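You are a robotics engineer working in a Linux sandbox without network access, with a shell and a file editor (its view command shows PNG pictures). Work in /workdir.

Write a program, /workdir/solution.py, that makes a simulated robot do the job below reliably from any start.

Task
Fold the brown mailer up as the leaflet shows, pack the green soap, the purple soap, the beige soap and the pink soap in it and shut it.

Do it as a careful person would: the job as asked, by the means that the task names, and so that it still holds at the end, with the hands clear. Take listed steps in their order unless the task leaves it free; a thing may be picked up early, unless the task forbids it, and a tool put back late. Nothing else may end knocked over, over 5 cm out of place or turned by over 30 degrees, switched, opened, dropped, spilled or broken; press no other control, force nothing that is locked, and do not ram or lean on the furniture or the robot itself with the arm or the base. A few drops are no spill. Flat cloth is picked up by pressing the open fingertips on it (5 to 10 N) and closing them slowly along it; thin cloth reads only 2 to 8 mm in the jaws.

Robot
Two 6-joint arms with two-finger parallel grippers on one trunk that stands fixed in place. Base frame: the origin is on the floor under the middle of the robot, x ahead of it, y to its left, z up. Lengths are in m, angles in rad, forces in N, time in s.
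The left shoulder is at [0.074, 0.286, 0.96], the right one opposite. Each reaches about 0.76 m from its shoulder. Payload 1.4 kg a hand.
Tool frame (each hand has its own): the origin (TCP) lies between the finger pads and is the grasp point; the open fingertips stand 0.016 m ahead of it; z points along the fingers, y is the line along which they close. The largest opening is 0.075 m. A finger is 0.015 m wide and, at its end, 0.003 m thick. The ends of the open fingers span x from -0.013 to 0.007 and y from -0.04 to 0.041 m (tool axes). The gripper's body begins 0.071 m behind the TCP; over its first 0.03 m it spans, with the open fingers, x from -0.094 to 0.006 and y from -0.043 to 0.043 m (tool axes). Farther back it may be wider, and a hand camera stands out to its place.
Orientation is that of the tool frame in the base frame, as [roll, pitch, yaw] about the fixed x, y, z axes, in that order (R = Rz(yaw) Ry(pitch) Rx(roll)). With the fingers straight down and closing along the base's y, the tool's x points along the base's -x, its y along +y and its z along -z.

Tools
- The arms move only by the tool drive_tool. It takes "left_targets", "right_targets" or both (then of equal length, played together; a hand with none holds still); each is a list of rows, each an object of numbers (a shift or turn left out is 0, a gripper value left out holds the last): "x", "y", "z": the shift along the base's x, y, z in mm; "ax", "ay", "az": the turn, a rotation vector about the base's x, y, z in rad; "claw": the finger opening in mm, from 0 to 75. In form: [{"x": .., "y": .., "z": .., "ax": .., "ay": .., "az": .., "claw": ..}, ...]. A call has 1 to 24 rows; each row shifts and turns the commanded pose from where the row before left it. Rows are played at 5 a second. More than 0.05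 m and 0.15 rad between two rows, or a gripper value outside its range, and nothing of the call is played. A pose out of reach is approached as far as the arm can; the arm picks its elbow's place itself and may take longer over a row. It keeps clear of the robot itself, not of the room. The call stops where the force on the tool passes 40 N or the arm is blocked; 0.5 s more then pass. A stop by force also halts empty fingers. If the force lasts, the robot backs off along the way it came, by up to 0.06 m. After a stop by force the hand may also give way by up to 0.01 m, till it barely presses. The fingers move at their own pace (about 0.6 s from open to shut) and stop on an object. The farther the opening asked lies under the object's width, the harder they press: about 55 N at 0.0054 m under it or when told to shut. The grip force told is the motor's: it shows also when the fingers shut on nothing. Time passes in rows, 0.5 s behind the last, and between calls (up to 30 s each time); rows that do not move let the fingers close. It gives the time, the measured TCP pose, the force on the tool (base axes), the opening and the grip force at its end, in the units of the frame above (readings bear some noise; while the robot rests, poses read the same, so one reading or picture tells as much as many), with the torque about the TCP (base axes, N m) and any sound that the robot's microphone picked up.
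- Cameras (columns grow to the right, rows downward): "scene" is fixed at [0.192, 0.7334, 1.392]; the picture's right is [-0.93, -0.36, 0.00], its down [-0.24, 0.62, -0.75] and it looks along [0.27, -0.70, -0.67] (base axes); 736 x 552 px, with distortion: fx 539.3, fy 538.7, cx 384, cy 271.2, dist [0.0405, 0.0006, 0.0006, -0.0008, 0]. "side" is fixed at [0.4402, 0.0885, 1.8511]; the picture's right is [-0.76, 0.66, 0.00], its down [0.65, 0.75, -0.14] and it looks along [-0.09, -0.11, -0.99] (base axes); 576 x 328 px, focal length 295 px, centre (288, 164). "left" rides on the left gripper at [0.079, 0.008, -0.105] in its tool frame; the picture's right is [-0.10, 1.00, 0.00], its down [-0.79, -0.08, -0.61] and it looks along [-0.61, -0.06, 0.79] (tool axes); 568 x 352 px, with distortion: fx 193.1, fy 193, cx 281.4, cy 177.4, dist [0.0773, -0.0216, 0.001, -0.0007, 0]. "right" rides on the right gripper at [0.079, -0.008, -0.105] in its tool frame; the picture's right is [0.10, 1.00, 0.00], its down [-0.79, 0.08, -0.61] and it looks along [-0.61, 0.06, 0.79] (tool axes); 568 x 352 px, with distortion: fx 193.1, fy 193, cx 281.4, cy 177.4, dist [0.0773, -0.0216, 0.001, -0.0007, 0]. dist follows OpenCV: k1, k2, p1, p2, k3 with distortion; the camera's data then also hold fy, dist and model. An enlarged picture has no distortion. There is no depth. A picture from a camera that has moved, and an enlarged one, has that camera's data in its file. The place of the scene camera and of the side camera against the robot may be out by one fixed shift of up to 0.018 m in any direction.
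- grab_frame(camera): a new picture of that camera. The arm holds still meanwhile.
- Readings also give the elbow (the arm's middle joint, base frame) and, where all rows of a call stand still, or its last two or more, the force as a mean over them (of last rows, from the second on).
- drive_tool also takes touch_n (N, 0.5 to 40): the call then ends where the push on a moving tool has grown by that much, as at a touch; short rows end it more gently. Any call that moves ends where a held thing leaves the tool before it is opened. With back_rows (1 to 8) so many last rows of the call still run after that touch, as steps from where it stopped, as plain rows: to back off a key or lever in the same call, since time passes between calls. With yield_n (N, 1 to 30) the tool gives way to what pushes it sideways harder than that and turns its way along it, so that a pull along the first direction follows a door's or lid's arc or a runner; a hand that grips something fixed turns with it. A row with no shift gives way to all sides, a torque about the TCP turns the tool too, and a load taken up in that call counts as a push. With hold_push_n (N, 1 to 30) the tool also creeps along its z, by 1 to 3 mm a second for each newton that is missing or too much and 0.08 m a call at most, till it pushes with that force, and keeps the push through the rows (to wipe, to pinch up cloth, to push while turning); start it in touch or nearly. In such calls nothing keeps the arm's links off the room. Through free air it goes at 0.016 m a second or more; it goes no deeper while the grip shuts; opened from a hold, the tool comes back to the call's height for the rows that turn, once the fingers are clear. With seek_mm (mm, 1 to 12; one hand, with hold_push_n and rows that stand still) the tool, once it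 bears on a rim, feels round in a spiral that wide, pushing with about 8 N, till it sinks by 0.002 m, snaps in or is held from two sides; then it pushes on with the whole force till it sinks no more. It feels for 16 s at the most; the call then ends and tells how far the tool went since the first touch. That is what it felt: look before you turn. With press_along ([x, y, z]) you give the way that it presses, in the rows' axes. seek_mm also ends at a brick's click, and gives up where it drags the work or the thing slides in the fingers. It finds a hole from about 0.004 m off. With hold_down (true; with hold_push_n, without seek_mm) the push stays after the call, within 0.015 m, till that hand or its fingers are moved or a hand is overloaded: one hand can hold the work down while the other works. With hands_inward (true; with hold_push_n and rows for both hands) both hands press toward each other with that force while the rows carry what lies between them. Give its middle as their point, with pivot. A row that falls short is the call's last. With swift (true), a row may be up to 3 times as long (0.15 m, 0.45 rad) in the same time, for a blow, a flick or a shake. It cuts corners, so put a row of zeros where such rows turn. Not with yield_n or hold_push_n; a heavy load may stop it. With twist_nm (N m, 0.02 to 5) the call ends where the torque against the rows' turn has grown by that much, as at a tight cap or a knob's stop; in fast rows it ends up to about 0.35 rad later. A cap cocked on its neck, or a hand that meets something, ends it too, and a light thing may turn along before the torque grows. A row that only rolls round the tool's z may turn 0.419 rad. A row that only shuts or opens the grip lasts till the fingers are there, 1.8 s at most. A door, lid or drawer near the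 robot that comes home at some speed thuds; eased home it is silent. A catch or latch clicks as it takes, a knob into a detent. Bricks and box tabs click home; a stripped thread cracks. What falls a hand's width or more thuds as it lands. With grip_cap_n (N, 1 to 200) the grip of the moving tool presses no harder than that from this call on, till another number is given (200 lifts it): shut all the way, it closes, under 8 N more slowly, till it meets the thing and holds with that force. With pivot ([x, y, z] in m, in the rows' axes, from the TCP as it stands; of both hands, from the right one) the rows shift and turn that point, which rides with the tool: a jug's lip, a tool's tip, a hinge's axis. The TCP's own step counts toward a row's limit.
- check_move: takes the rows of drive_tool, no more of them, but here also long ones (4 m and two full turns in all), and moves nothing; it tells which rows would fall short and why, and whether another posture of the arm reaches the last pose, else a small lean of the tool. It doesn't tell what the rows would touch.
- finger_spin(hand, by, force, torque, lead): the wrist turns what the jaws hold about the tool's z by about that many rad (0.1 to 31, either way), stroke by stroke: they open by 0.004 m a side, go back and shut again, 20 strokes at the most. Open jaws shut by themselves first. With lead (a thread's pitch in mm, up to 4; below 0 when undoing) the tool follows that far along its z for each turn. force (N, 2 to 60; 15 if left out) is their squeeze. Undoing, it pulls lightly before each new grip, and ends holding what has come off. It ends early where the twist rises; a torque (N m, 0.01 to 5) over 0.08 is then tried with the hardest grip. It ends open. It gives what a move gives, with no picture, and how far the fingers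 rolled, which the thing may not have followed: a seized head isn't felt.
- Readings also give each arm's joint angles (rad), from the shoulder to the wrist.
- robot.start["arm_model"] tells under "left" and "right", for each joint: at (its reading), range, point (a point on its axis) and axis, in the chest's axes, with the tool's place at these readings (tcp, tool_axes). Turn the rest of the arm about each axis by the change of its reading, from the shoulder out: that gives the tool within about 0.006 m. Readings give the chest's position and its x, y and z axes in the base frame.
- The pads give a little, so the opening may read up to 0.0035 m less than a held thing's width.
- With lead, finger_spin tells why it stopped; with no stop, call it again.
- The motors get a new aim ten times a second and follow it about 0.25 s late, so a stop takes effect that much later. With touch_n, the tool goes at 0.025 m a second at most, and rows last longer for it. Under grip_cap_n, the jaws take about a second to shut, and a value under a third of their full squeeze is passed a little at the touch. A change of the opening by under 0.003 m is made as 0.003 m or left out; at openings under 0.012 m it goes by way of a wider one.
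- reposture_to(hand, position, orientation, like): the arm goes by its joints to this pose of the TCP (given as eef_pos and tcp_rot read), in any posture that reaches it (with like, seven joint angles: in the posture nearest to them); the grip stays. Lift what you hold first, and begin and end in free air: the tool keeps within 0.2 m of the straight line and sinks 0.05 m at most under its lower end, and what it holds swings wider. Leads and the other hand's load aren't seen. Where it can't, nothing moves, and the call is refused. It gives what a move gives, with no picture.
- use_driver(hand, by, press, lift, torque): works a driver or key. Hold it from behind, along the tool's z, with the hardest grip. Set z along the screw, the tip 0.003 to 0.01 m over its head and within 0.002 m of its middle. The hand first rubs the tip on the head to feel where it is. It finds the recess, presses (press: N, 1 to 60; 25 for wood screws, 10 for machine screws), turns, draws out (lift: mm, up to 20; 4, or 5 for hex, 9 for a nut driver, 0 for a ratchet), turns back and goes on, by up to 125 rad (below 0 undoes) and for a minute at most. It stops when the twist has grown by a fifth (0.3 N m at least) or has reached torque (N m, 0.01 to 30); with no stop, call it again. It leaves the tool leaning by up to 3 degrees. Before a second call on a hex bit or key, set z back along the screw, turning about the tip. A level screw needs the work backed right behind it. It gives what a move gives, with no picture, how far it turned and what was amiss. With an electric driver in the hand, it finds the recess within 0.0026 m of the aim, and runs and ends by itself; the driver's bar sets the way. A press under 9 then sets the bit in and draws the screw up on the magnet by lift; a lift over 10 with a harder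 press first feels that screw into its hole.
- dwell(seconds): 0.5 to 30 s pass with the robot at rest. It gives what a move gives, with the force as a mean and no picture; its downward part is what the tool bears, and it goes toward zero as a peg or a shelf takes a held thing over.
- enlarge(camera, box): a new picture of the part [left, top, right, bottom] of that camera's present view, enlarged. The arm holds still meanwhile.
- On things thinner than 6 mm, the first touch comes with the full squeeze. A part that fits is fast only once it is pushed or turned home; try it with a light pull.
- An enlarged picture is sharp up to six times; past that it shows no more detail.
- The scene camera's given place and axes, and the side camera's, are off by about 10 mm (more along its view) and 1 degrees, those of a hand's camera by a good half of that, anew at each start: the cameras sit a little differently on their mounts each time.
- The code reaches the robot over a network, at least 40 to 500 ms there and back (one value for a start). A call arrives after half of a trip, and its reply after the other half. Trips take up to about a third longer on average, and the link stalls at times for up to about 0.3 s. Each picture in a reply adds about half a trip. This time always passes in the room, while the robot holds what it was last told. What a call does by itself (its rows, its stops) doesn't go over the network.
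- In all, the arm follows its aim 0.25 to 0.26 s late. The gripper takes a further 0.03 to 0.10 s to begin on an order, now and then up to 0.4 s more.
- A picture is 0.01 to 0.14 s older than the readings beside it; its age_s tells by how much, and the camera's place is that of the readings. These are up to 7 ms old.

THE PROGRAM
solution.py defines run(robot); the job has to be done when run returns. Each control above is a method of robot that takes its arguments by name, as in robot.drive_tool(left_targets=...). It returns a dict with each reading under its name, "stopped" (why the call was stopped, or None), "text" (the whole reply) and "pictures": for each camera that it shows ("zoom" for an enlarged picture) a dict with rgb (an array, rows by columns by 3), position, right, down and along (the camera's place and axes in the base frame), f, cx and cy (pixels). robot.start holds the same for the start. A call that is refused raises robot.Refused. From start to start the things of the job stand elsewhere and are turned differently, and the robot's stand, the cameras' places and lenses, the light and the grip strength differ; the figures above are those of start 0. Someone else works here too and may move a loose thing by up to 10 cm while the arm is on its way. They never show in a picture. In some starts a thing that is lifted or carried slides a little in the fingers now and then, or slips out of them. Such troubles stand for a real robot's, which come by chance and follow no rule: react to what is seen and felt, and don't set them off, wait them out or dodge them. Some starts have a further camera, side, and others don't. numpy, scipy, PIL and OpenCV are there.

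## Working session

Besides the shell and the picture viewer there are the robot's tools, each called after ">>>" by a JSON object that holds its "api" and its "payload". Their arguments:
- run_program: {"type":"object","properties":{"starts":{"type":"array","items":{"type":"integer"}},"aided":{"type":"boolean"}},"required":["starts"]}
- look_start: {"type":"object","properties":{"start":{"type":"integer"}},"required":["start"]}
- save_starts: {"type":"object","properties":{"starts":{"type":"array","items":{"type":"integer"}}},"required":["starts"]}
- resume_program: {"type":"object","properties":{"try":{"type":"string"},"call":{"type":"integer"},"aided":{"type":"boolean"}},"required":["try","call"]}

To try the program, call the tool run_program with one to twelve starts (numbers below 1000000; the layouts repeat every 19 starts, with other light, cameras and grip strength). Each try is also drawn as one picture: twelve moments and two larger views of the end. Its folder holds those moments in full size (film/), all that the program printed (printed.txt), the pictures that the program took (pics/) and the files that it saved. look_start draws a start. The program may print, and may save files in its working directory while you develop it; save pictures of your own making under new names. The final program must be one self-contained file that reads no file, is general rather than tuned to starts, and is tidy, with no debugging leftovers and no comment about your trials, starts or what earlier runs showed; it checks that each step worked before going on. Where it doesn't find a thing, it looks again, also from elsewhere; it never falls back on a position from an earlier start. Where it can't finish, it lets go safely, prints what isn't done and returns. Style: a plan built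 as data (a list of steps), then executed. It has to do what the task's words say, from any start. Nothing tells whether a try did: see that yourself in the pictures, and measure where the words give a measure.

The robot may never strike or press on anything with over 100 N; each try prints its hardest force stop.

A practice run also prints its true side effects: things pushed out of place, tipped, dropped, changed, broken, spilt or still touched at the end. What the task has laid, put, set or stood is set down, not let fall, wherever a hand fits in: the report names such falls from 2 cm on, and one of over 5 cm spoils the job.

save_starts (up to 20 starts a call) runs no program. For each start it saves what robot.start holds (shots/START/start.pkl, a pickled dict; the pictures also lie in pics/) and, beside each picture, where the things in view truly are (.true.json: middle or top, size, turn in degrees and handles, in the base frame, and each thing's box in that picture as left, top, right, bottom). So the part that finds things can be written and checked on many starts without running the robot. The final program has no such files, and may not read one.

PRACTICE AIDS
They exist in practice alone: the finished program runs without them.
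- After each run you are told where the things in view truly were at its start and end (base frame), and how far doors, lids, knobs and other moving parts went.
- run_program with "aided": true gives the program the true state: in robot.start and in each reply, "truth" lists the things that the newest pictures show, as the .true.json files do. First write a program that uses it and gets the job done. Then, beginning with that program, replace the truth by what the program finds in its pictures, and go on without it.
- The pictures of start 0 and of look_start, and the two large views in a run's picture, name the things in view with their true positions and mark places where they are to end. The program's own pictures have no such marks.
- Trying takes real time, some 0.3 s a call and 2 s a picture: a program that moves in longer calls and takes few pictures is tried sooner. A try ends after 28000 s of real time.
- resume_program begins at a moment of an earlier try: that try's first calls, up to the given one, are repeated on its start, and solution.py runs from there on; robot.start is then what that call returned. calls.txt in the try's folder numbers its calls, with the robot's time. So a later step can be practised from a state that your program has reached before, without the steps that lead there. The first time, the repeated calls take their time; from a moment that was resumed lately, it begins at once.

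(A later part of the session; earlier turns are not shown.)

```bash
cd /workdir && ls runs/091_start120 runs/091_start120/pics | head -80; wc -l runs/091_start120/calls.txt; sed -n 250,297p dev/skills.py; cat dev/arm.py
```

```text
runs/091_start120:
calls.txt
film
film.png
pics
printed.txt
solution.py

runs/091_start120/pics:
000_left.json
000_left.png
000_right.json
000_right.png
000_scene.json
000_scene.png
000_side.json
000_side.png
006_left.json
006_left.png
008_left.json
008_left.png
010_left.json
010_left.png
014_right.json
014_right.png
016_right.json
016_right.png
019_right.json
019_right.png
023_left.json
023_left.png
024_right.json
024_right.png
029_right.json
029_right.png
036_left.json
036_left.png
037_right.json
037_right.png
040_left.json
040_left.png
060_left.json
060_left.png
061_right.json
061_right.png
066_left.json
066_left.png
086_left.json
086_left.png
087_right.json
087_right.png
092_left.json
092_left.png
1007_left.json
1007_left.png
1010_right.json
1010_right.png
1013_left.json
1013_left.png
1015_left.json
1015_left.png
1017_left.json
1017_left.png
1021_left.json
1021_left.png
1022_right.json
1022_right.png
1025_right.json
1025_right.png
1030_left.json
1030_left.png
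1032_left.json
1032_left.png
1034_right.json
1034_right.png
1036_left.json
1036_left.png
1038_left.json
1038_left.png
1040_left.json
1085 runs/091_start120/calls.txt
            pose, normal = spot.touched(frames, self.tracker.box()[:3, :3] @ work.turn)[0], spot.rim(frames)[2]
            miss = self.strive(work.arm, pose, spot.push(frames, crease, moments(rest, folds)[crease]), MOST_LEAD)
            if miss @ normal > 15 * MM or norm(miss) > 40 * MM:
                return False
            if k >= len(states) and miss @ normal > -MM:
                break
        return True

    def set_against(self, work, load):
        """Bring the pushing fingers up to their spot, or under it while the holding hand lifts the mailer and lays that load on them."""
        arm, holder, spot = work.arm, self.other(work.arm), work.stroke.about
        frames = self.tracker.frames()
        _, out, normal = spot.rim(frames)
        if not spot.low(frames):
            return self.move(arm, shifted(work.poses()[1], -4 * MM * normal), pace=0.008, settle=3, within=1.5 * MM)
        held, push, lying = holder.aim, holder.force, spot.height(frames) < LYING_RIM
        try:
            if lying:
                self.move(holder, [held, shifted(held, LIFT * EZ)], settle=1)
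            self.move(arm, shifted(work.poses()[1], 0.018 * unit(out * [1, 1, 0]) + 4 * MM * EZ), pace=0.008, settle=2)
            self.move(arm, work.poses()[1], pace=0.008, settle=1)
            if lying:
                self.move(arm, arm.aim, load)
        finally:
            if lying:
                self.move(holder, [held, held], [0 * EZ, push])

    def bend(self, name, spots, angle, hold, setting=8):
        """Push the named crease to the angle, at one of the spots, and let it spring back against the hand."""
        crease, before, frames = BLANK.index[name], self.tracker.folds.copy(), self.tracker.frames()
        height, lever = spots[0].height(frames), norm(spots[0].lever(frames, crease))
        start = self.folded({name: (before[crease] + (height < LYING_RIM) * (LIFTED_RIM - height) / lever) / DEG})
        keys = np.linspace(start, self.folded({name: angle}), 2 + int((angle - start[crease] / DEG) / 30))

        def perform(work):
            self.arrive(work)
            self.set_against(work, work.stroke.about.push(self.tracker.frames(start), crease, moments(before, start)[crease]))
            self.probe(work.arm, f'set miss{work.arm.miss() / MM}')
            arm, spot, rest = work.arm, work.stroke.about, set_by(before, keys[-1], setting)
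            steps = 2 + int((keys[-1] - start)[crease] * lever / (6 * MM + 0.06 * spot.length))
            self.expect(rest, [crease])
            if self.push(work, crease, np.linspace(start, keys[-1], steps)[1:], before, again=2):
                self.probe(arm, f'bent holder{self.other(arm).gave() / MM}')
                self.call("dwell", seconds=setting)
                self.push(work, crease, np.linspace(keys[-1], rest, 5)[1:], rest)
                self.leave(arm, self.pushing(spot, [rest]).course(work.turn)[0][0])
        carried = np.nonzero(BLANK.carries[crease])[0]
        return Job([self.pushing(spot, keys, -0.2 * k) for k, spot in enumerate(spots)], perform, carried, hold)


# ---------------------------------------------------------------- soft joints

STIFFNESS = np.array([80, 80, 80, 10, 10, 10.0])
FRICTION_LAG = np.array([7, 19, 18, 21, 15, 14]) * 1e-3
FLEX = np.array([0.2, 0.6, 0.6, 4.6, 2.7, 0.8]) * 1e-3
PLAY = np.array([3.1, 1.6, 1.1, 0.8, 1.5, 0.7]) * 1e-3
# An arm's errors: five of where it stands, six of its joints' zeros, and six that are left over at the hand.
ZEROS, LEFTOVER, ERRORS = slice(5, 11), slice(11, 17), 17
ERROR_MEAN = np.r_[0, 0, 0, 0, -20, 0, 3, 5, -5, -4, -4, np.zeros(6)] * 1e-3
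ERROR_SPREAD = np.r_[8, 4, 4, 5, 8, 8, 12, 10, 50, 20, 40, 0.8, 0.8, 0.8, 5, 5, 5] * 1e-3
TOOL_SHIFT = frame(p=(-0.5 * MM, 0, -1.4 * MM))
MOST_LEAD = 20 * MM
ROW = ("x", "y", "z", "ax", "ay", "az", "claw")
MOUNTS = {"left": frame(rot([-0.495, -0.548, 1.601]), (0.079, 0.008, -0.1045)),
          "right": frame(rot([-0.533, -0.485, 1.415]), (0.079, -0.008, -0.1045))}


class Arm:
    """One arm: what it reads, what it was told, and where its hand truly is by the errors found so far."""

    def __init__(self, hand, reply):
        self.hand, self.errors, self.mount, self.card_tint = hand, ERROR_MEAN.copy(), MOUNTS[hand], None
        self.read(reply)
        self.told_mount = inv(self.reading) @ View(reply["pictures"][hand]).pose
        self.order, self.way, self.force = self.q, np.zeros(6), np.zeros(3)
        self.lag = {1: FRICTION_LAG.copy(), -1: FRICTION_LAG.copy()}
        self.claw, self.aim = self.opening, self.pose()
        self.lead = None        # while it is at work on something: how far it has to aim beyond where it is to be
        self.anchor = None      # while it holds the mailer: where its fingertips were at first
        self.bent = None        # while it keeps creases bent: those creases, and the angles at which they would rest
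        self.load = None

    @property
    def holds(self):
        return self.anchor is not None

    def read(self, reply):
        self.opening = reply[self.hand + "_gripper_width"]
        self.reads(frame(Rot.from_euler("xyz", reply[self.hand + "_tcp_rot"]).as_matrix(), reply[self.hand + "_eef_pos"]))

    def reads(self, pose):
        self.reading, self.q = pose, joints(self.hand, pose)

    def stand(self, errors):
        return shifted(about(SHOULDER[self.hand], [*errors[3:5], 0], 1), errors[:3])

    def placed(self, q, errors=None):
        """True hand poses for joint readings, without the give under load."""
        errors = self.errors if errors is None else errors
        return self.stand(errors) @ chain(self.hand, q + errors[ZEROS])[0] @ nudge(TOOL_SHIFT, errors[LEFTOVER])

    def solve(self, poses):
        nominal = inv(self.stand(self.errors)) @ poses @ inv(nudge(TOOL_SHIFT, self.errors[LEFTOVER]))
        return joints(self.hand, nominal) - self.errors[ZEROS]

    def give(self, q, order):
        load = weight(self.hand, q) - (order - q) * STIFFNESS
        return FLEX * load + PLAY * np.tanh(load / (STIFFNESS * 0.003))

    def pose(self):
        return self.placed(self.q + self.give(self.q, self.order))

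    def lags(self, way):
        return np.where(way > 0, self.lag[1], self.lag[-1]) * way

    def spring(self, q, force):
        return torques(self.hand, q, force) / STIFFNESS

    def strained(self, q, press):
        """The order that makes the hand bear down so hard at these joint angles."""
        return q + self.spring(q, -press * EZ)

    def orders(self, poses, forces):
        """Joint orders that lead through the poses with these pushes, ahead of the joints' friction."""
        held, out = self.q, []
        for goal, force in zip(self.solve(np.array(poses)), forces):
            spring = self.spring(goal, force)
            goal = goal - self.give(goal, goal + spring + self.lags(self.way))
            self.way = np.where(np.abs(goal - held) > 0.002, np.sign(goal - held), self.way)
            held = np.where((goal - held) * self.way > 0, goal, held)
            out.append(goal + spring + self.lags(self.way))
        self.aim, self.force = poses[-1], forces[-1]
        return out

    def correction(self):
        """An order that takes the hand the rest of the way to its aim."""
        goal = self.solve(self.aim) - self.give(self.q, self.order)
        short, spring = goal - self.q, self.spring(self.q, self.force)
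        spent = self.order - self.q - spring
        moving = np.abs(short) > 0.0012 * np.array([1, 1, 1, 1.5, 2, 4])
        self.way = np.where(moving, np.sign(short), self.way)
        lag = np.where(spent * self.way > 0.7 * FRICTION_LAG, spent, self.lags(self.way))
        return np.where(moving, goal + lag, self.q + 0.7 * spent) + spring

    def learn_lags(self, before):
        """Take the friction of the joints that have just moved through free air from how far they trail."""
        trail = np.clip((self.order - self.q) * self.way, 0.3 * FRICTION_LAG, 2.5 * FRICTION_LAG)
        for way, lag in self.lag.items():
            lag += np.where((self.way == way) & ((self.q - before) * way > 0.03), 0.5 * (trail - lag), 0)

    def miss(self):
        return apply(self.pose(), TIP) - apply(self.aim, TIP)

    def gave(self):
        """How far a holding hand has been pushed aside."""
        return (apply(self.reading, TIP) - self.anchor) * [1, 1, 0] if self.holds else np.zeros(3)

    def effort(self):
        """The push at the fingertips that the motors' effort stands for, friction included."""
        lever = self.spring(self.q, np.eye(3)).T
        return np.linalg.lstsq(lever / FRICTION_LAG[:, None], (self.order - self.q) / FRICTION_LAG, rcond=None)[0]


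def rows_for(arm, orders, claws):
    """The rows that take the arm through these orders, and the order toward which each one leads."""
    poses = chain(arm.hand, np.array([arm.order, *orders]))[0]
    steps = np.hstack([np.diff(poses[:, :3, 3], axis=0) / MM, rotvec(poses[1:, :3, :3] @ inv(poses[:-1])[:, :3, :3])])
    parts = 1 + np.maximum(norm(steps[:, :3]) / 49, norm(steps[:, 3:]) / 0.148).astype(int)
    toward = np.repeat(np.arange(len(orders)), parts)
    table = np.column_stack([steps / parts[:, None], np.divide(claws, MM)])
    return [dict(zip(ROW, row)) for row in table[toward].tolist()], toward


class Driver:
    """Moves the arms through the robot's tools."""

    def __init__(self, robot):
        self.robot, self.heard = robot, []
        self.arms = {hand: Arm(hand, robot.start) for hand in HANDS}

    def other(self, arm):
        return self.arms[OTHER[arm.hand]]

    def shoot(self, arm):
        view = View(self.call("grab_frame", camera=arm.hand)["pictures"][arm.hand])
        arm.reads(view.pose @ inv(arm.told_mount))
        return view

    def call(self, tool, **arguments):
        reply = getattr(self.robot, tool)(**arguments)
        self.heard += str(reply.get("heard", "")).replace(",", " ").split()
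        for arm in self.arms.values():
            if arm.hand + "_eef_pos" in reply:
                arm.read(reply)
        return reply

    def reposture(self, arm):
        """Make the arm's order known again, where it stands; too near the other arm, it has to draw aside first."""
        for _ in range(5):
            here = arm.reading
            with contextlib.suppress(self.robot.Refused):
                self.call("reposture_to", hand=arm.hand, position=here[:3, 3].tolist(),
                          orientation=Rot.from_matrix(here[:3, :3]).as_euler("xyz").tolist())
                arm.order = joints(arm.hand, here)
                return
            self.call("drive_tool", **{arm.hand + "_targets": [{"y": 12 * SIDE_OF[arm.hand], "z": 5}] * 2})
        raise Trouble(f"the {arm.hand} arm is stuck")

    def restart(self, stopped=None):
        """Begin afresh after a stop; the hand that holds the mailer takes up its push again."""
        orders = {arm: arm.order for arm in self.arms.values()}
        for arm in sorted(orders, key=lambda arm: arm.holds):
            self.reposture(arm)
            if arm.holds and arm is not stopped:
                self.call("drive_tool", **{arm.hand + "_targets": rows_for(arm, [orders[arm]], [arm.claw])[0]})
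                arm.order = orders[arm]

    def play(self, arm, orders, claws, patience=2, **options):
        """Play a list of joint orders, each with its opening. Work on the card goes on after a harmless stop."""
        claws = np.clip(np.broadcast_to(claws, len(orders)), 0, 0.075)
        rows, toward = rows_for(arm, orders, claws)
        arm.order, arm.claw = orders[-1], claws[-1]
        for i in range(0, len(rows), 24):
            reply = self.call("drive_tool", **{arm.hand + "_targets": rows[i:i + 24]}, **options)
            stop = reply["stopped"]
            if stop or "out of reach" in reply["text"]:
                self.restart(arm)
                if not patience or stop and (arm.lead is None or arm.load or "force" in stop):
                    arm.aim, arm.force = arm.pose(), np.zeros(3)
                    raise Trouble(stop or "the arm fell short")
                left = toward[i + int(row[1]) - 1:] if (row := re.search(r"row (\d+)", stop or "")) else toward[i + 24:]
                if len(left):
                    self.play(arm, orders[left[0]:], claws[left[0]:], patience - 1, **options)
                return

    def move(self, arm, poses, force=(0, 0, 0), pace=0.012, settle=0, within=MM, claws=None, **options):
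        """Lead the hand through the poses, pace m a row, with its push and opening at the end or at each pose."""
        poses = [arm.aim] + list(np.reshape(poses, (-1, 4, 4)))
        forces = np.vstack([arm.force, np.broadcast_to(force, (len(poses) - 1, 3))])
        claws = np.r_[arm.claw, np.broadcast_to(arm.claw if claws is None else claws, len(poses) - 1)]
        rows = [max(norm(b[:3, 3] - a[:3, 3]) / stride, norm(rotvec(b[:3, :3] @ a[:3, :3].T)) / min(8 * stride, 0.13), 1e-3)
                for a, b, stride in zip(poses, poses[1:], np.broadcast_to(pace, len(poses) - 1))]
        clock = np.r_[0, np.cumsum(np.max([rows, norm(np.diff(forces, axis=0)) / 8, np.abs(np.diff(claws)) / pace], 0))]
        at = np.interp(np.r_[np.linspace(0, clock[-1], int(clock[-1]) + 2)[1:], clock[-1]], clock, np.arange(len(poses)))
        legs = np.minimum(at.astype(int), len(poses) - 2)
        forces = forces[legs] + (at - legs)[:, None] * (forces[legs + 1] - forces[legs])
        orders = arm.orders([blend(poses[i], poses[i + 1], t - i) for i, t in zip(legs, at)], forces)
        self.play(arm, orders, np.interp(at, np.arange(len(poses)), claws), **options)
        self.settle(arm, settle, within)

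    def settle(self, arm, times, within=MM):
        for _ in range(times):
            if norm(arm.miss()) > within and norm(arm.effort() - arm.force) < 14:
                self.play(arm, [arm.correction()] * 2, arm.claw)

    def strive(self, arm, poses, force, dip=0, **options):
        """Move against a load. What the hand then misses by is made up for in the next move: sideways, and down by up to dip."""
        poses = shifted(np.reshape(poses, (-1, 4, 4)), self.other(arm).gave())
        self.move(arm, shifted(poses, arm.lead), force, pace=0.008, **options)
        miss = apply(arm.pose(), TIP) - apply(poses[-1], TIP)
        self.note(arm, f'miss{self.tracker.box()[:3, :3].T @ miss / MM} lead{self.tracker.box()[:3, :3].T @ arm.lead / MM}')
        arm.lead = np.clip(arm.lead - 0.6 * miss, (-MOST_LEAD, -MOST_LEAD, -dip), (MOST_LEAD, MOST_LEAD, 0))
        return miss

    def set_claw(self, arm, opening, **options):
        self.play(arm, [arm.order] * 3, opening, **options)
```

```bash
cd /workdir && ls runs/091_start120/pics/*.png | sed 's/.*\///' | sort -n | awk -F_ '$1>=880' | tr '\n' ' '; echo; sed -n 880,1085p runs/091_start120/calls.txt | cut -c1-110 | awk 'NR%1==0' | head -120
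```

```text
883_left.png 884_right.png 887_right.png 895_left.png 922_left.png 923_right.png 927_left.png 928_right.png 930_right.png 935_left.png 946_left.png 957_left.png 960_left.png 971_left.png 981_left.png 985_left.png 996_left.png 1007_left.png 1010_right.png 1013_left.png 1015_left.png 1017_left.png 1021_left.png 1022_right.png 1025_right.png 1030_left.png 1032_left.png 1034_right.png 1036_left.png 1038_left.png 1040_left.png 1043_left.png 1046_right.png 1048_right.png 1050_left.png 1054_left.png 1058_left.png 1059_right.png 1062_right.png 1067_left.png 1069_left.png 1071_right.png 1073_left.png 1075_left.png 1077_left.png 1081_right.png 1084_left.png 1085_right.png 1088_right.png 1092_left.png 1094_left.png 1096_right.png 1098_left.png 1100_left.png 1102_left.png 1105_left.png 1109_right.png 1111_right.png 1113_left.png 1117_left.png 1121_left.png 1122_right.png 1125_right.png 1129_left.png 1133_right.png 1149_left.png 1150_right.png 1152_right.png 
880 1922.1 s drive_tool
881 1922.5 s grab_frame
882 1924.1 s drive_tool
883 1925.3 s drive_tool
884 1927.8 s drive_tool
885 1929.1 s drive_tool
886 1930.3 s drive_tool
887 1932.2 s drive_tool
888 1933.7 s drive_tool
889 1935.3 s drive_tool
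890 1938.0 s drive_tool
891 1943.2 s drive_tool
892 1943.6 s grab_frame
893 1950.7 s drive_tool
894 1952.0 s drive_tool
895 1952.3 s grab_frame
896 1953.8 s drive_tool
897 1955.1 s drive_tool
898 1957.0 s drive_tool
899 1958.2 s drive_tool
900 1960.2 s drive_tool
901 1961.4 s drive_tool
902 1963.9 s drive_tool
903 1965.4 s drive_tool
904 1967.8 s drive_tool
905 1973.0 s drive_tool
906 1973.4 s grab_frame
907 1974.9 s drive_tool
908 1977.4 s drive_tool
909 1978.7 s drive_tool
910 1979.9 s drive_tool
911 1981.8 s drive_tool
912 1983.3 s drive_tool
913 1985.0 s drive_tool
914 1987.7 s drive_tool
915 1992.7 s drive_tool
916 1993.1 s grab_frame
917 2000.3 s drive_tool
918 2002.6 s drive_tool
919 2003.0 s grab_frame
920 2004.5 s drive_tool
921 2006.0 s drive_tool
922 2007.8 s drive_tool
923 2009.1 s drive_tool
924 2010.7 s drive_tool
925 2012.0 s drive_tool
926 2014.7 s drive_tool
927 2016.2 s drive_tool
928 2018.7 s drive_tool
929 2023.3 s drive_tool
930 2023.7 s grab_frame
931 2025.2 s drive_tool
932 2026.5 s drive_tool
933 2028.6 s drive_tool
934 2029.8 s drive_tool
935 2031.1 s drive_tool
936 2033.1 s drive_tool
937 2034.5 s drive_tool
938 2036.0 s drive_tool
939 2038.3 s drive_tool
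940 2043.6 s drive_tool
941 2044.0 s grab_frame
942 2049.7 s drive_tool
943 2055.3 s drive_tool
944 2055.6 s grab_frame
945 2061.2 s drive_tool
946 2066.3 s drive_tool
947 2066.6 s grab_frame
948 2069.7 s drive_tool
949 2070.0 s grab_frame
950 2076.4 s drive_tool
951 2076.7 s grab_frame
952 2084.3 s drive_tool
953 2086.1 s drive_tool
954 2091.3 s drive_tool
955 2091.6 s grab_frame
956 2092.2 s grab_frame
957 2098.3 s drive_tool
958 2101.7 s drive_tool
959 2102.1 s grab_frame
960 2107.9 s drive_tool
961 2113.6 s drive_tool
962 2117.2 s drive_tool
963 2117.6 s grab_frame
964 2120.6 s drive_tool
965 2120.9 s grab_frame
966 2126.6 s drive_tool
967 2126.9 s grab_frame
968 2129.7 s drive_tool
969 2130.1 s grab_frame
970 2133.1 s drive_tool
971 2133.4 s grab_frame
972 2138.4 s drive_tool
973 2138.8 s grab_frame
974 2147.0 s drive_tool
975 2150.7 s drive_tool
976 2151.0 s grab_frame
977 2157.2 s drive_tool
978 2162.3 s drive_tool
979 2162.7 s grab_frame
980 2165.8 s drive_tool
981 2166.2 s grab_frame
982 2169.0 s drive_tool
983 2169.3 s grab_frame
984 2174.6 s drive_tool
985 2180.6 s drive_tool
986 2184.7 s drive_tool
987 2185.1 s grab_frame
988 2191.6 s drive_tool
989 2195.8 s drive_tool
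990 2201.1 s drive_tool
991 2201.4 s grab_frame
992 2202.0 s grab_frame
993 2208.0 s drive_tool
994 2211.1 s drive_tool
995 2211.5 s grab_frame
996 2217.2 s drive_tool
997 2223.0 s drive_tool
998 2226.7 s drive_tool
999 2227.0 s grab_frame
```

```bash
cd /workdir && cat > /tmp/mont.py <<'E'
import sys,cv2,numpy as np
d=sys.argv[1]; names=sys.argv[2:]
ims=[]
for n in names:
    im=cv2.imread(f'{d}/pics/{n}.png'); im=cv2.resize(im,(568,352)); cv2.putText(im,n,(5,20),0,0.7,(0,0,255),2); ims.append(im)
while len(ims)%3: ims.append(0*ims[0])
cv2.imwrite('/tmp/m.png',np.vstack([np.hstack(ims[i:i+3]) for i in range(0,len(ims),3)]))
E
python3 /tmp/mont.py runs/091_start120 960_left 971_left 981_left 985_left 996_left 1007_left 1010_right 1013_left 1015_left 1017_left 1021_left 1022_right; cat runs/091_start120/pics/1007_left.json
```

```text
{"position": [0.3323, 0.1911, 1.042], "right": [0.5368, -0.8163, 0.2135], "down": [-0.8412, -0.5374, 0.0602], "along": [0.0656, -0.212, -0.9751], "f": 193.1, "cx": 281.4, "cy": 177.4, "fy": 193.0, "dist": [0.0773, -0.0216, 0.001, -0.0007, 0], "model": "radial", "age_s": 0.05}
```

View /tmp/m.png

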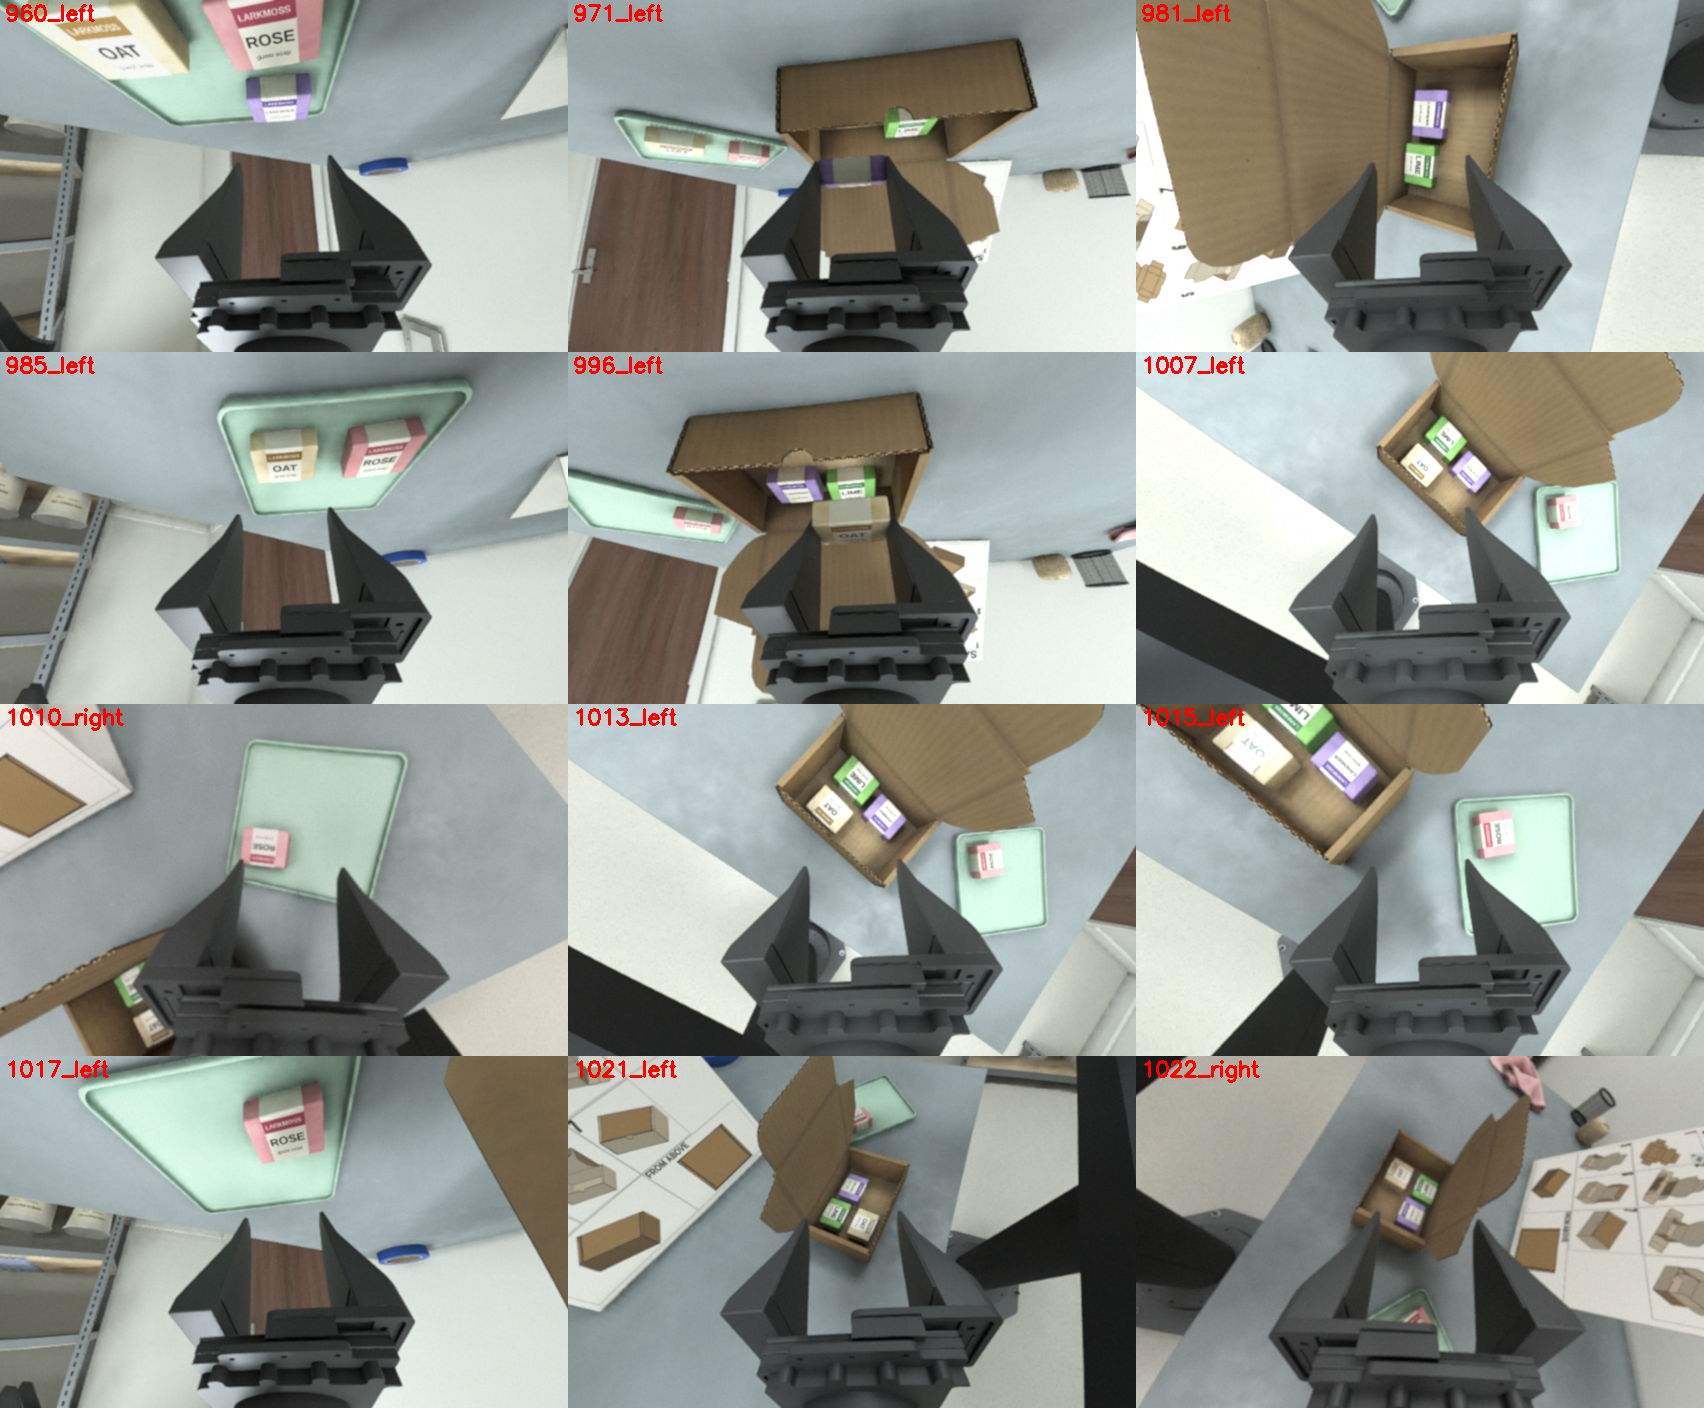

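```bash
cd /workdir && cat dev/cam.py; sed -n 1,285p dev/track.py
```

```text
# ---------------------------------------------------------------- pictures

class View:
    """A picture with its lens and the pose (camera to base) that came with it."""

    def __init__(self, picture):
        self.rgb = np.asarray(picture["rgb"])[..., :3].astype(np.float32)
        self.size = np.array(self.rgb.shape[1::-1])
        self.focal = np.array([picture["f"], picture.get("fy", picture["f"])])
        self.centre = np.array([picture["cx"], picture["cy"]])
        self.dist = np.asarray(picture.get("dist", np.zeros(5)), float)
        turn = Rot.from_matrix(np.column_stack([picture[k] for k in ("right", "down", "along")])).as_matrix()
        self.pose = frame(turn, picture["position"])

    def pixels(self, p):
        """Pixels of points given in the camera's axes; those that it can't see land far outside."""
        k1, k2, p1, p2, k3 = self.dist
        depth = np.maximum(p[..., 2], 1e-4)
        x, y = p[..., 0] / depth, p[..., 1] / depth
        r2 = np.minimum(x * x + y * y, 3.2)
        gain = 1 + r2 * (k1 + r2 * (k2 + r2 * k3))
        u = x * gain + 2 * p1 * x * y + p2 * (r2 + 2 * x * x)
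        v = y * gain + 2 * p2 * x * y + p1 * (r2 + 2 * y * y)
        return np.clip(np.stack([u, v], -1), -20, 20) * self.focal + self.centre

    def project(self, points, pose):
        return self.pixels(apply(inv(pose), points))

    def on_level(self, uv, z, pose):
        """Where the rays through these pixels meet the level plane at height z."""
        K = np.array([[self.focal[0], 0, self.centre[0]], [0, self.focal[1], self.centre[1]], [0, 0, 1]])
        xy = cv2.undistortPoints(np.asarray(uv, float).reshape(-1, 1, 2), K, self.dist)[:, 0]
        ways = np.column_stack([xy, np.ones(len(xy))]) @ pose[:3, :3].T
        return pose[:3, 3] + ways * ((z - pose[2, 3]) / np.minimum(ways[:, 2:], -1e-6))

    def holds(self, uv, border=2):
        return np.all((uv >= border) & (uv <= self.size - 1 - border), -1)


def sample(image, uv):
    uv = np.atleast_2d(uv).astype(np.float32)
    grid = uv if uv.ndim == 3 else uv[None]
    out = cv2.remap(image, grid[..., 0], grid[..., 1], cv2.INTER_LINEAR, borderMode=cv2.BORDER_REPLICATE)
    return out if uv.ndim == 3 else out[0]


def nudge(T, d):
    """T shifted by d[:3] and turned by d[3:] in its own axes."""
    return T @ frame(rot(d[3:6]), d[:3])


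def peak(score, steps):
    """For each row of score, the place of its highest value between the steps, and that value."""
    i = np.clip(score.argmax(1), 1, score.shape[1] - 2)
    a, b, c = (np.take_along_axis(score, (i + k)[:, None], 1)[:, 0] for k in (-1, 0, 1))
    part = np.clip(0.5 * (a - c) / np.minimum(a - 2 * b + c, -1e-9), -1, 1)
    return steps[i] + part * (steps[1] - steps[0]), b


# ---------------------------------------------------------------- finding the cameras, the hands and the mailer

def edge_search(image, uv, normals, reach, blur, hidden=None):
    """Along each normal, within reach pixels: where the image falls most steeply, and by how much."""
    most = np.ceil(np.max(reach)) + 1
    steps = np.arange(-most, most + 0.1, 0.5 if most < 10 else 1)
    grid = uv[:, None] + steps[:, None] * normals[:, None]
    fall = -np.gradient(sample(cv2.GaussianBlur(image, (0, 0), blur), grid), steps, axis=1) * (blur + 0.6)
    away = steps / np.reshape(reach, (-1, 1))
    fall *= np.where(np.abs(away) <= 1, 1 - 0.4 * away ** 2, 0)
    if hidden is not None:
        fall *= sample(hidden, grid) < 0.1
    return peak(fall, steps)


def picture_normals(view, camera, points, tangents, outward):
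    """The points' pixels, and there the unit normals of their edges, on the outward side."""
    uv = view.project(points, camera)
    along = view.project(points + tangents * MM, camera) - uv
    normals = unit(along[:, ::-1] * [1, -1])
    return uv, normals * np.sign((normals * (view.project(points + outward * MM, camera) - uv)).sum(1))[:, None]


def find_mount(nominal, shots):
    """The hand camera's pose in its tool frame, from the fingers' outlines in pictures at several openings."""
    z = np.r_[np.linspace(-36, 10, 24), 15]
    is_tip = np.tile(z > 14, 2)
    side, z = np.repeat([1, -1], len(z)), np.tile(z, 2)
    thickness = np.interp(z, PAD_Z, PAD_THICKNESS) * np.where(is_tip, 0.5, 1)
    mount, spread = nominal, np.array([0.005, 0.005, 0.01, 0.008, 0.008, 0.008])
    for reach in (22, 14, 8, 5, 4, 3, 3):
        seen = []
        for view, opening in shots:
            points = np.column_stack([6 + 0 * z, side * (opening / MM / 2 + thickness), z]) * MM
            slope = (np.interp(z + 1, PAD_Z, PAD_THICKNESS) - thickness) * side
            uv, normals = picture_normals(view, mount, points, np.column_stack([0 * z, slope, 1 + 0 * z]), side[:, None] * EY)
            normals[is_tip] = unit(uv[is_tip] - view.project(points[is_tip] - [0, 0, 2 * MM], mount))
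            darkness = -np.minimum(view.rgb.max(2), 2 * np.median(view.rgb[-25:, 200:360].max(2)) + 60)
            offset, strength = edge_search(darkness, uv, normals, np.where(is_tip, 2 * reach, reach), 0.7)
            good = (strength > 6) & (~is_tip | (reach < 10))
            seen.append((view, points[good], (uv + offset[:, None] * normals)[good], normals[good] * (1 + is_tip[good, None])))

        def misfit(d):
            off = [((view.project(p, nudge(nominal, d)) - uv) * n).sum(1) / (0.12 * reach) for view, p, uv, n in seen]
            return np.concatenate(off + [d / spread])
        begin = np.r_[(inv(nominal) @ mount)[:3, 3], rotvec((inv(nominal) @ mount)[:3, :3])]
        fit = least_squares(misfit, begin, loss="soft_l1" if reach > 6 else "cauchy", x_scale=0.003)
        mount = nudge(nominal, fit.x)
    return mount, np.sum(np.abs(fit.fun[:-6]) < 2.5) / len(z) / len(shots)


def tints(rgb):
    """For each pixel, how warm and how green its colour is, whatever its brightness."""
    sharp, soft = (np.log(cv2.GaussianBlur(rgb, (0, 0), blur) + 8) for blur in (0.7, 1.3))
    return np.dstack([sharp[..., 0] - sharp[..., 2], soft @ np.float32([-0.5, 1, -0.5])])


class Sight:
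    """A hand camera's picture, sorted into card, other things, and what the robot itself may hide."""

    def __init__(self, arm, view, other):
        self.arm, self.q, self.view, self.tints = arm, arm.q + arm.give(arm.q, arm.order), view, tints(view.rgb)
        self.brown = view.rgb[..., 0] - view.rgb[..., 2]
        self.hidden = np.ones_like(self.brown)
        self.hidden[3:-3, 3:-3] = 0
        own = np.vstack([shape(arm.opening).skin, apply(arm.load.held @ frame(rot(-EZ * arm.load.turn)), SOAP_SKIN) if arm.load else NOTHING])
        points = np.vstack([apply(arm.pose(), own[own[:, 2] > -0.095]), arm_cloud(other, other.pose()[None], other.opening)])
        local = apply(inv(self.camera()), points)
        for uv, depth in zip(view.pixels(local), local[:, 2]):
            if depth > 0.02:
                cv2.circle(self.hidden, (round(uv[0]), round(uv[1])), round(2 + 0.008 * view.focal[0] / depth), 1, -1)
        self.card_tint = self.warmest() if arm.card_tint is None else arm.card_tint
        warmer, greener = np.moveaxis(self.tints - np.float32(self.card_tint), -1, 0)
        self.card = np.clip(1.5 + warmer / 0.28, 0, 1) * (np.abs(greener) < 0.11)

    def warmest(self):
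        """The tint of the warm patches on the table, before it is known where the card lies."""
        tint, seen = from_above(self, self.tints)
        tint = tint[seen & (np.abs(MAP[..., :2] - (0.45, 0.15)) < (0.25, 0.4)).all(-1)]
        return np.median(tint[tint[:, 0] >= min(np.quantile(tint[:, 0], 0.2) + 0.33, tint[:, 0].max())], 0)

    def camera(self, errors=None):
        return self.arm.placed(self.q, errors) @ self.arm.mount

    def silhouette(self, frames, scale, camera=None):
        """The part of the picture, at this scale, that the mailer would fill."""
        local = inv(self.camera() if camera is None else camera) @ frames
        T = local[BLANK.rim_owner]
        points = turned(T[:, :3, :3], BLANK.rim) + T[:, :3, 3]
        mask = np.zeros((self.view.size[::-1] * scale).astype(int), np.uint8)
        for face in (-HALF_CARD, HALF_CARD) if scale > 1 else (0,):
            p = points + face * T[:, :3, 2]
            uv = np.round(((self.view.pixels(p) + 0.5) * scale - 0.5) * 16).astype(np.int32)
            for rim, ahead in zip(np.split(uv, BLANK.rim_ends), np.split(p[:, 2] > 0.015, BLANK.rim_ends)):
                if ahead.sum() > 2:
                    cv2.fillPoly(mask, [rim[ahead]], 1, shift=4)
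        return mask

    def gains(self, frames):
        """At half the scale, what it speaks for a model that it covers each pixel."""
        _, blobs = cv2.connectedComponents((self.card > 0.5).astype(np.uint8))
        own = np.isin(blobs, blobs[self.silhouette(frames, 1) > 0])
        gain = (self.card * (1 + 0.8 * own) - 1) * (1 - self.hidden)
        return 4 * cv2.resize(gain.astype(np.float32), None, fx=0.5, fy=0.5, interpolation=cv2.INTER_AREA)


class Tracker:
    """A Kalman filter over the errors of both arms, the mailer's place and its folds, fed with its silhouettes."""

    MAILER, PLACE, FOLDS = slice(2 * ERRORS, None), slice(2 * ERRORS, 2 * ERRORS + 3), slice(2 * ERRORS + 3, None)

    def __init__(self, arms):
        self.arms = arms
        self.state = np.r_[ERROR_MEAN, ERROR_MEAN, np.zeros(3 + len(BLANK.names))]
        self.cov = np.diag(np.r_[ERROR_SPREAD, ERROR_SPREAD, 0.03, 0.03, 0.1, np.zeros(len(BLANK.names))] ** 2)
        self.slots = {hand: np.arange(ERRORS) + i * ERRORS for i, hand in enumerate(HANDS)}
        self.last = {hand: arm.q for hand, arm in arms.items()}
        self.locked = np.zeros(len(BLANK.names), bool)
        self.rivals = []        # other folds that the last job may have left
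        self.adopt(self.state)

    def adopt(self, state):
        self.state, self.place, self.folds = state, state[self.PLACE], state[self.FOLDS]
        for hand, arm in self.arms.items():
            arm.errors = state[self.slots[hand][0]:self.slots[hand][-1] + 1]

    def box(self):
        return on_table(*self.place)

    def frames(self, folds=None):
        return BLANK.frames(self.box(), self.folds if folds is None else folds)

    def doubt(self, slid=0, creases=(), by=8 * DEG):
        """Allow for the mailer having slid and turned, and for these creases having changed."""
        spread = np.zeros(len(self.state))
        spread[self.PLACE] = slid, slid, 10 * slid
        spread[self.FOLDS][list(creases)] = by
        spread[self.FOLDS][self.locked] = 0
        self.cov = self.cov + np.diag(spread ** 2)

    def pin(self, creases, angles):
        """These creases are known to stand at these angles."""
        slots, self.folds[creases] = self.FOLDS.start + np.array(creases), angles
        self.cov[slots], self.cov[:, slots] = 0, 0

    def age(self, arm):
        """What was left over of an arm's error fades as its posture changes."""
        kept = np.exp(-0.05 - norm(arm.q - self.last[arm.hand]) / 0.6)
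        slots, self.last[arm.hand] = self.slots[arm.hand][LEFTOVER], arm.q
        self.state[slots] *= kept
        self.cov[slots] *= kept
        self.cov[:, slots] *= kept
        self.cov[slots, slots] += (1 - kept ** 2) * ERROR_SPREAD[LEFTOVER] ** 2

    def search(self, sights, swung):
        """The state in which the mailer, shifted and with its creases swung, best covers the card in the pictures.
        What is far from what was expected needs the more evidence, the surer that was."""
        expected, spread = self.state[self.MAILER].copy(), np.sqrt(np.abs(np.diag(self.cov)[self.MAILER]))
        spread = np.maximum(spread, np.r_[5 * MM, 5 * MM, np.full(len(spread) - 2, 2 * DEG)])
        seen = [(sight, sight.camera(), sight.gains(self.frames())) for sight in sights]
        wide, loose = ([], []) if swung is None else ([i for i in swung if not self.locked[i]], np.nonzero(~self.locked)[0])

        @functools.cache
        def worth(x):
            if x[3] and not LEAST_TILT < x[3] < x[3 + BACK] + LEAST_TILT:
                return -np.inf
            frames = BLANK.frames(on_table(*x[:3]), np.array(x[3:]))
            covered = sum(gain[sight.silhouette(frames, 0.5, camera) > 0].sum() for sight, camera, gain in seen)
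            return covered - 45 * np.log1p(((x - expected) / spread) ** 2).sum()

        def varied(x, i, values):
            return max((x[:i] + (value,) + x[i + 1:] for value in (x[i], *values)), key=worth)

        def polished(x, step, creases=()):
            for _ in range(4):
                begun = x
                for i in [0, 1, 2, *(3 + crease for crease in creases)]:
                    size = MM if i < 2 else 0.5 * DEG if i == 2 else DEG
                    x = varied(x, i, x[i] + step * size * np.array([-1, 1, -2, 2, -3, 3] if i < 3 else [-1, 1, -2, 2]))
                if x[:3] == begun[:3]:
                    break
            return x
        beam = sorted({polished(polished((*expected[:3], *folds), 16), 6) for folds in (expected[3:], *self.rivals)}, key=worth)
        for _ in wide[:4]:
            swings = {varied(x, 3 + i, np.arange(-36 * ("ear" in BLANK.names[i]), 170, 12) * DEG) for x in beam for i in wide} - set(beam)
            better = {polished(x, 5, wide) for x in sorted(swings, key=worth)[-4:]}
            beam = sorted(better.union(beam), key=worth)[-3:]
        best = np.array(polished(polished(beam[-1], 3, loose), 1.5, loose))
        self.cov = self.cov + np.diag(np.r_[np.zeros(2 * ERRORS), np.minimum(np.abs(best - expected), 3 * spread)] ** 2)
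        if not best[3]:
            self.pin([BASE], 0)
        return np.r_[self.state[:2 * ERRORS], best]

    def outline(self, sight):
        """The mailer's outline as the camera should see it: pixels, normals, and how each moves with the state."""
        arm, view, camera, frames = sight.arm, sight.view, sight.camera(), self.frames()
        own = np.tile(np.nonzero(~BLANK.at_root)[0], 2)
        owner = BLANK.owner[own]
        R = frames[owner, :3, :3]
        points, along = turned(R, BLANK.points[own]) + frames[owner, :3, 3], turned(R, np.cross(BLANK.normals[own], EZ))
        aside = np.cross(along, unit(camera[:3, 3] - points)) * np.repeat([1, -1], len(own) // 2)[:, None]
        broadside, aside = norm(aside), unit(aside)
        faces = R[:, :, 2] * np.sign((R[:, :, 2] * aside).sum(1))[:, None]
        points = points + HALF_CARD * np.where((BLANK.beyond[own] < 0)[:, None], faces, aside)
        uv, normals = picture_normals(view, camera, points, along, aside)
        mask = sight.silhouette(frames, 2).astype(np.float32)
        keep = view.holds(uv) & (sample(sight.hidden, uv) < 0.1) & (broadside > 0.35)
        for beyond in (0.9, 2, 3.5):
            keep &= sample(mask, 2 * (uv + beyond * normals) + 0.5) < 0.5
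        points, uv, normals, owner = points[keep], uv[keep], normals[keep], owner[keep]
        slope = np.column_stack([((view.project(points + 1e-5 * e, camera) - uv) * normals).sum(1) / 1e-5 for e in np.eye(3)])
        lines = np.hstack([slope, np.cross(points, slope)])
        H = np.zeros((len(points), len(self.state)))
        for slot, change in zip(self.slots[arm.hand], np.eye(ERRORS) * 1e-5):
            motion = sight.camera(arm.errors + change) @ inv(camera)
            H[:, slot] = -lines @ np.r_[motion[:3, 3], rotvec(motion[:3, :3])] / 1e-5
        H[:, self.PLACE] = np.column_stack([slope[:, :2], lines @ np.r_[np.cross(self.box()[:3, 3], EZ), EZ]])
        hinges, ways = BLANK.hinges(frames)
        H[:, self.FOLDS] = lines @ np.hstack([np.cross(hinges, ways), ways]).T * BLANK.carries.T[owner]
        return uv, normals, H

    def fit(self, sights, guess):
        """Suit the state to the outlines in the pictures; gives the share of them that is found where it should be."""
        prior, prior_cov = self.state.copy(), self.cov
        self.adopt(guess)
        for most in (20, 12, 8, 5, 3, 3):
            rows = []
            for sight in sights:
                uv, normals, H = self.outline(sight)
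                if len(uv):
                    reach = np.minimum(most, 3 + 3 * np.sqrt(np.abs(((H @ prior_cov) * H).sum(1))))
                    image = sight.brown if most < 5 else 20 * sight.card
                    offset, strength = edge_search(image, uv, normals, reach, 0.7 + most / 30, sight.hidden)
                    inner, outer = (sample(sight.card, uv + (offset + k)[:, None] * normals) for k in (-1.5, 3))
                    rows.append((H, offset, reach, (strength > 2.5) & (inner > 0.3) & (outer < 0.5)))
            if not rows:
                return 0.5
            H, offset, reach, found = map(np.concatenate, zip(*rows))
            wanted, change, noise = offset + H @ (self.state - prior), self.state - prior, 0.2 + reach / 8
            for slack in (3, 2, 1, 1):
                weights = found / (1 + ((wanted - H @ change) / noise / slack) ** 2) ** 2 / (3 * noise) ** 2
                cov = np.linalg.solve(np.eye(len(prior)) + prior_cov @ (H.T * weights) @ H, prior_cov)
                change = cov @ (H.T * weights) @ wanted
            self.adopt(prior + change)
        self.cov = (cov + cov.T) / 2
        return (np.sum(found & (np.abs(wanted - H @ change) < 1.3)) + 5) / (len(found) + 10)

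    def gauge(self, sights, ear):
        """A standing ear is mostly seen against other card, and has no outline there; it shows by its dark upper rim."""
        own = (BLANK.owner == ear) & ~BLANK.at_root & (np.abs(BLANK.points[:, 1]) > 0.07)
        angles, contrast = np.arange(-12, 141, 2) * DEG, 0
        frames = np.array([self.frames(np.where(np.arange(len(self.folds)) == ear, angle, self.folds))[ear] for angle in angles])
        points = apply(frames, BLANK.points[own]).reshape(-1, 3)
        along, outward = (apply(frame(frames[:, :3, :3]), ways).reshape(-1, 3) for ways in (np.cross(BLANK.normals[own], EZ), BLANK.normals[own]))
        for sight in sights:
            light = np.log(cv2.GaussianBlur(sight.view.rgb.mean(2), (0, 0), 0.8) + 8)
            uv, normals = picture_normals(sight.view, sight.camera(), points, along, outward)
            rise = np.clip((sample(light, uv + 2.5 * normals) - sample(light, uv - 0.5 * normals)) / 0.2, -1, 1)
            contrast += (rise * (sample(sight.hidden, uv) < 0.1)).reshape(len(angles), -1).mean(1)
        best = angles[contrast.argmax()]
        if contrast.max() > max(0.75, 1.4 * contrast[np.abs(angles - best) > 15 * DEG].max()):
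            self.folds[ear] = best

    def update(self, sights, swung=None, least=0.7):
        """Take in pictures, after these creases may have swung; tells whether the mailer was made out in them."""
        for sight in sights:
            self.age(sight.arm)
        state, cov = self.state.copy(), self.cov
        self.share = self.fit(sights, self.search(sights, swung))
        if self.share < least:
            self.adopt(state)
            self.cov = cov
            return False
        if self.folds[BASE] <= LEAST_TILT:
            self.pin([BASE], 0)
        for side in SIDES if swung is not None and self.folds[FRONT] > 60 * DEG else ():
            if self.folds[BLANK.index[f"{side} outer wall"]] < 25 * DEG:
                self.gauge(sights, BLANK.index[f"{side} front ear"])
        for sight in sights:
            inside = cv2.erode(sight.silhouette(self.frames(), 1), np.ones((5, 5))) > sight.hidden
            if sight.arm.card_tint is None and inside.sum() > 500:
                sight.arm.card_tint = np.median(sight.tints[inside], 0)
        return True
```

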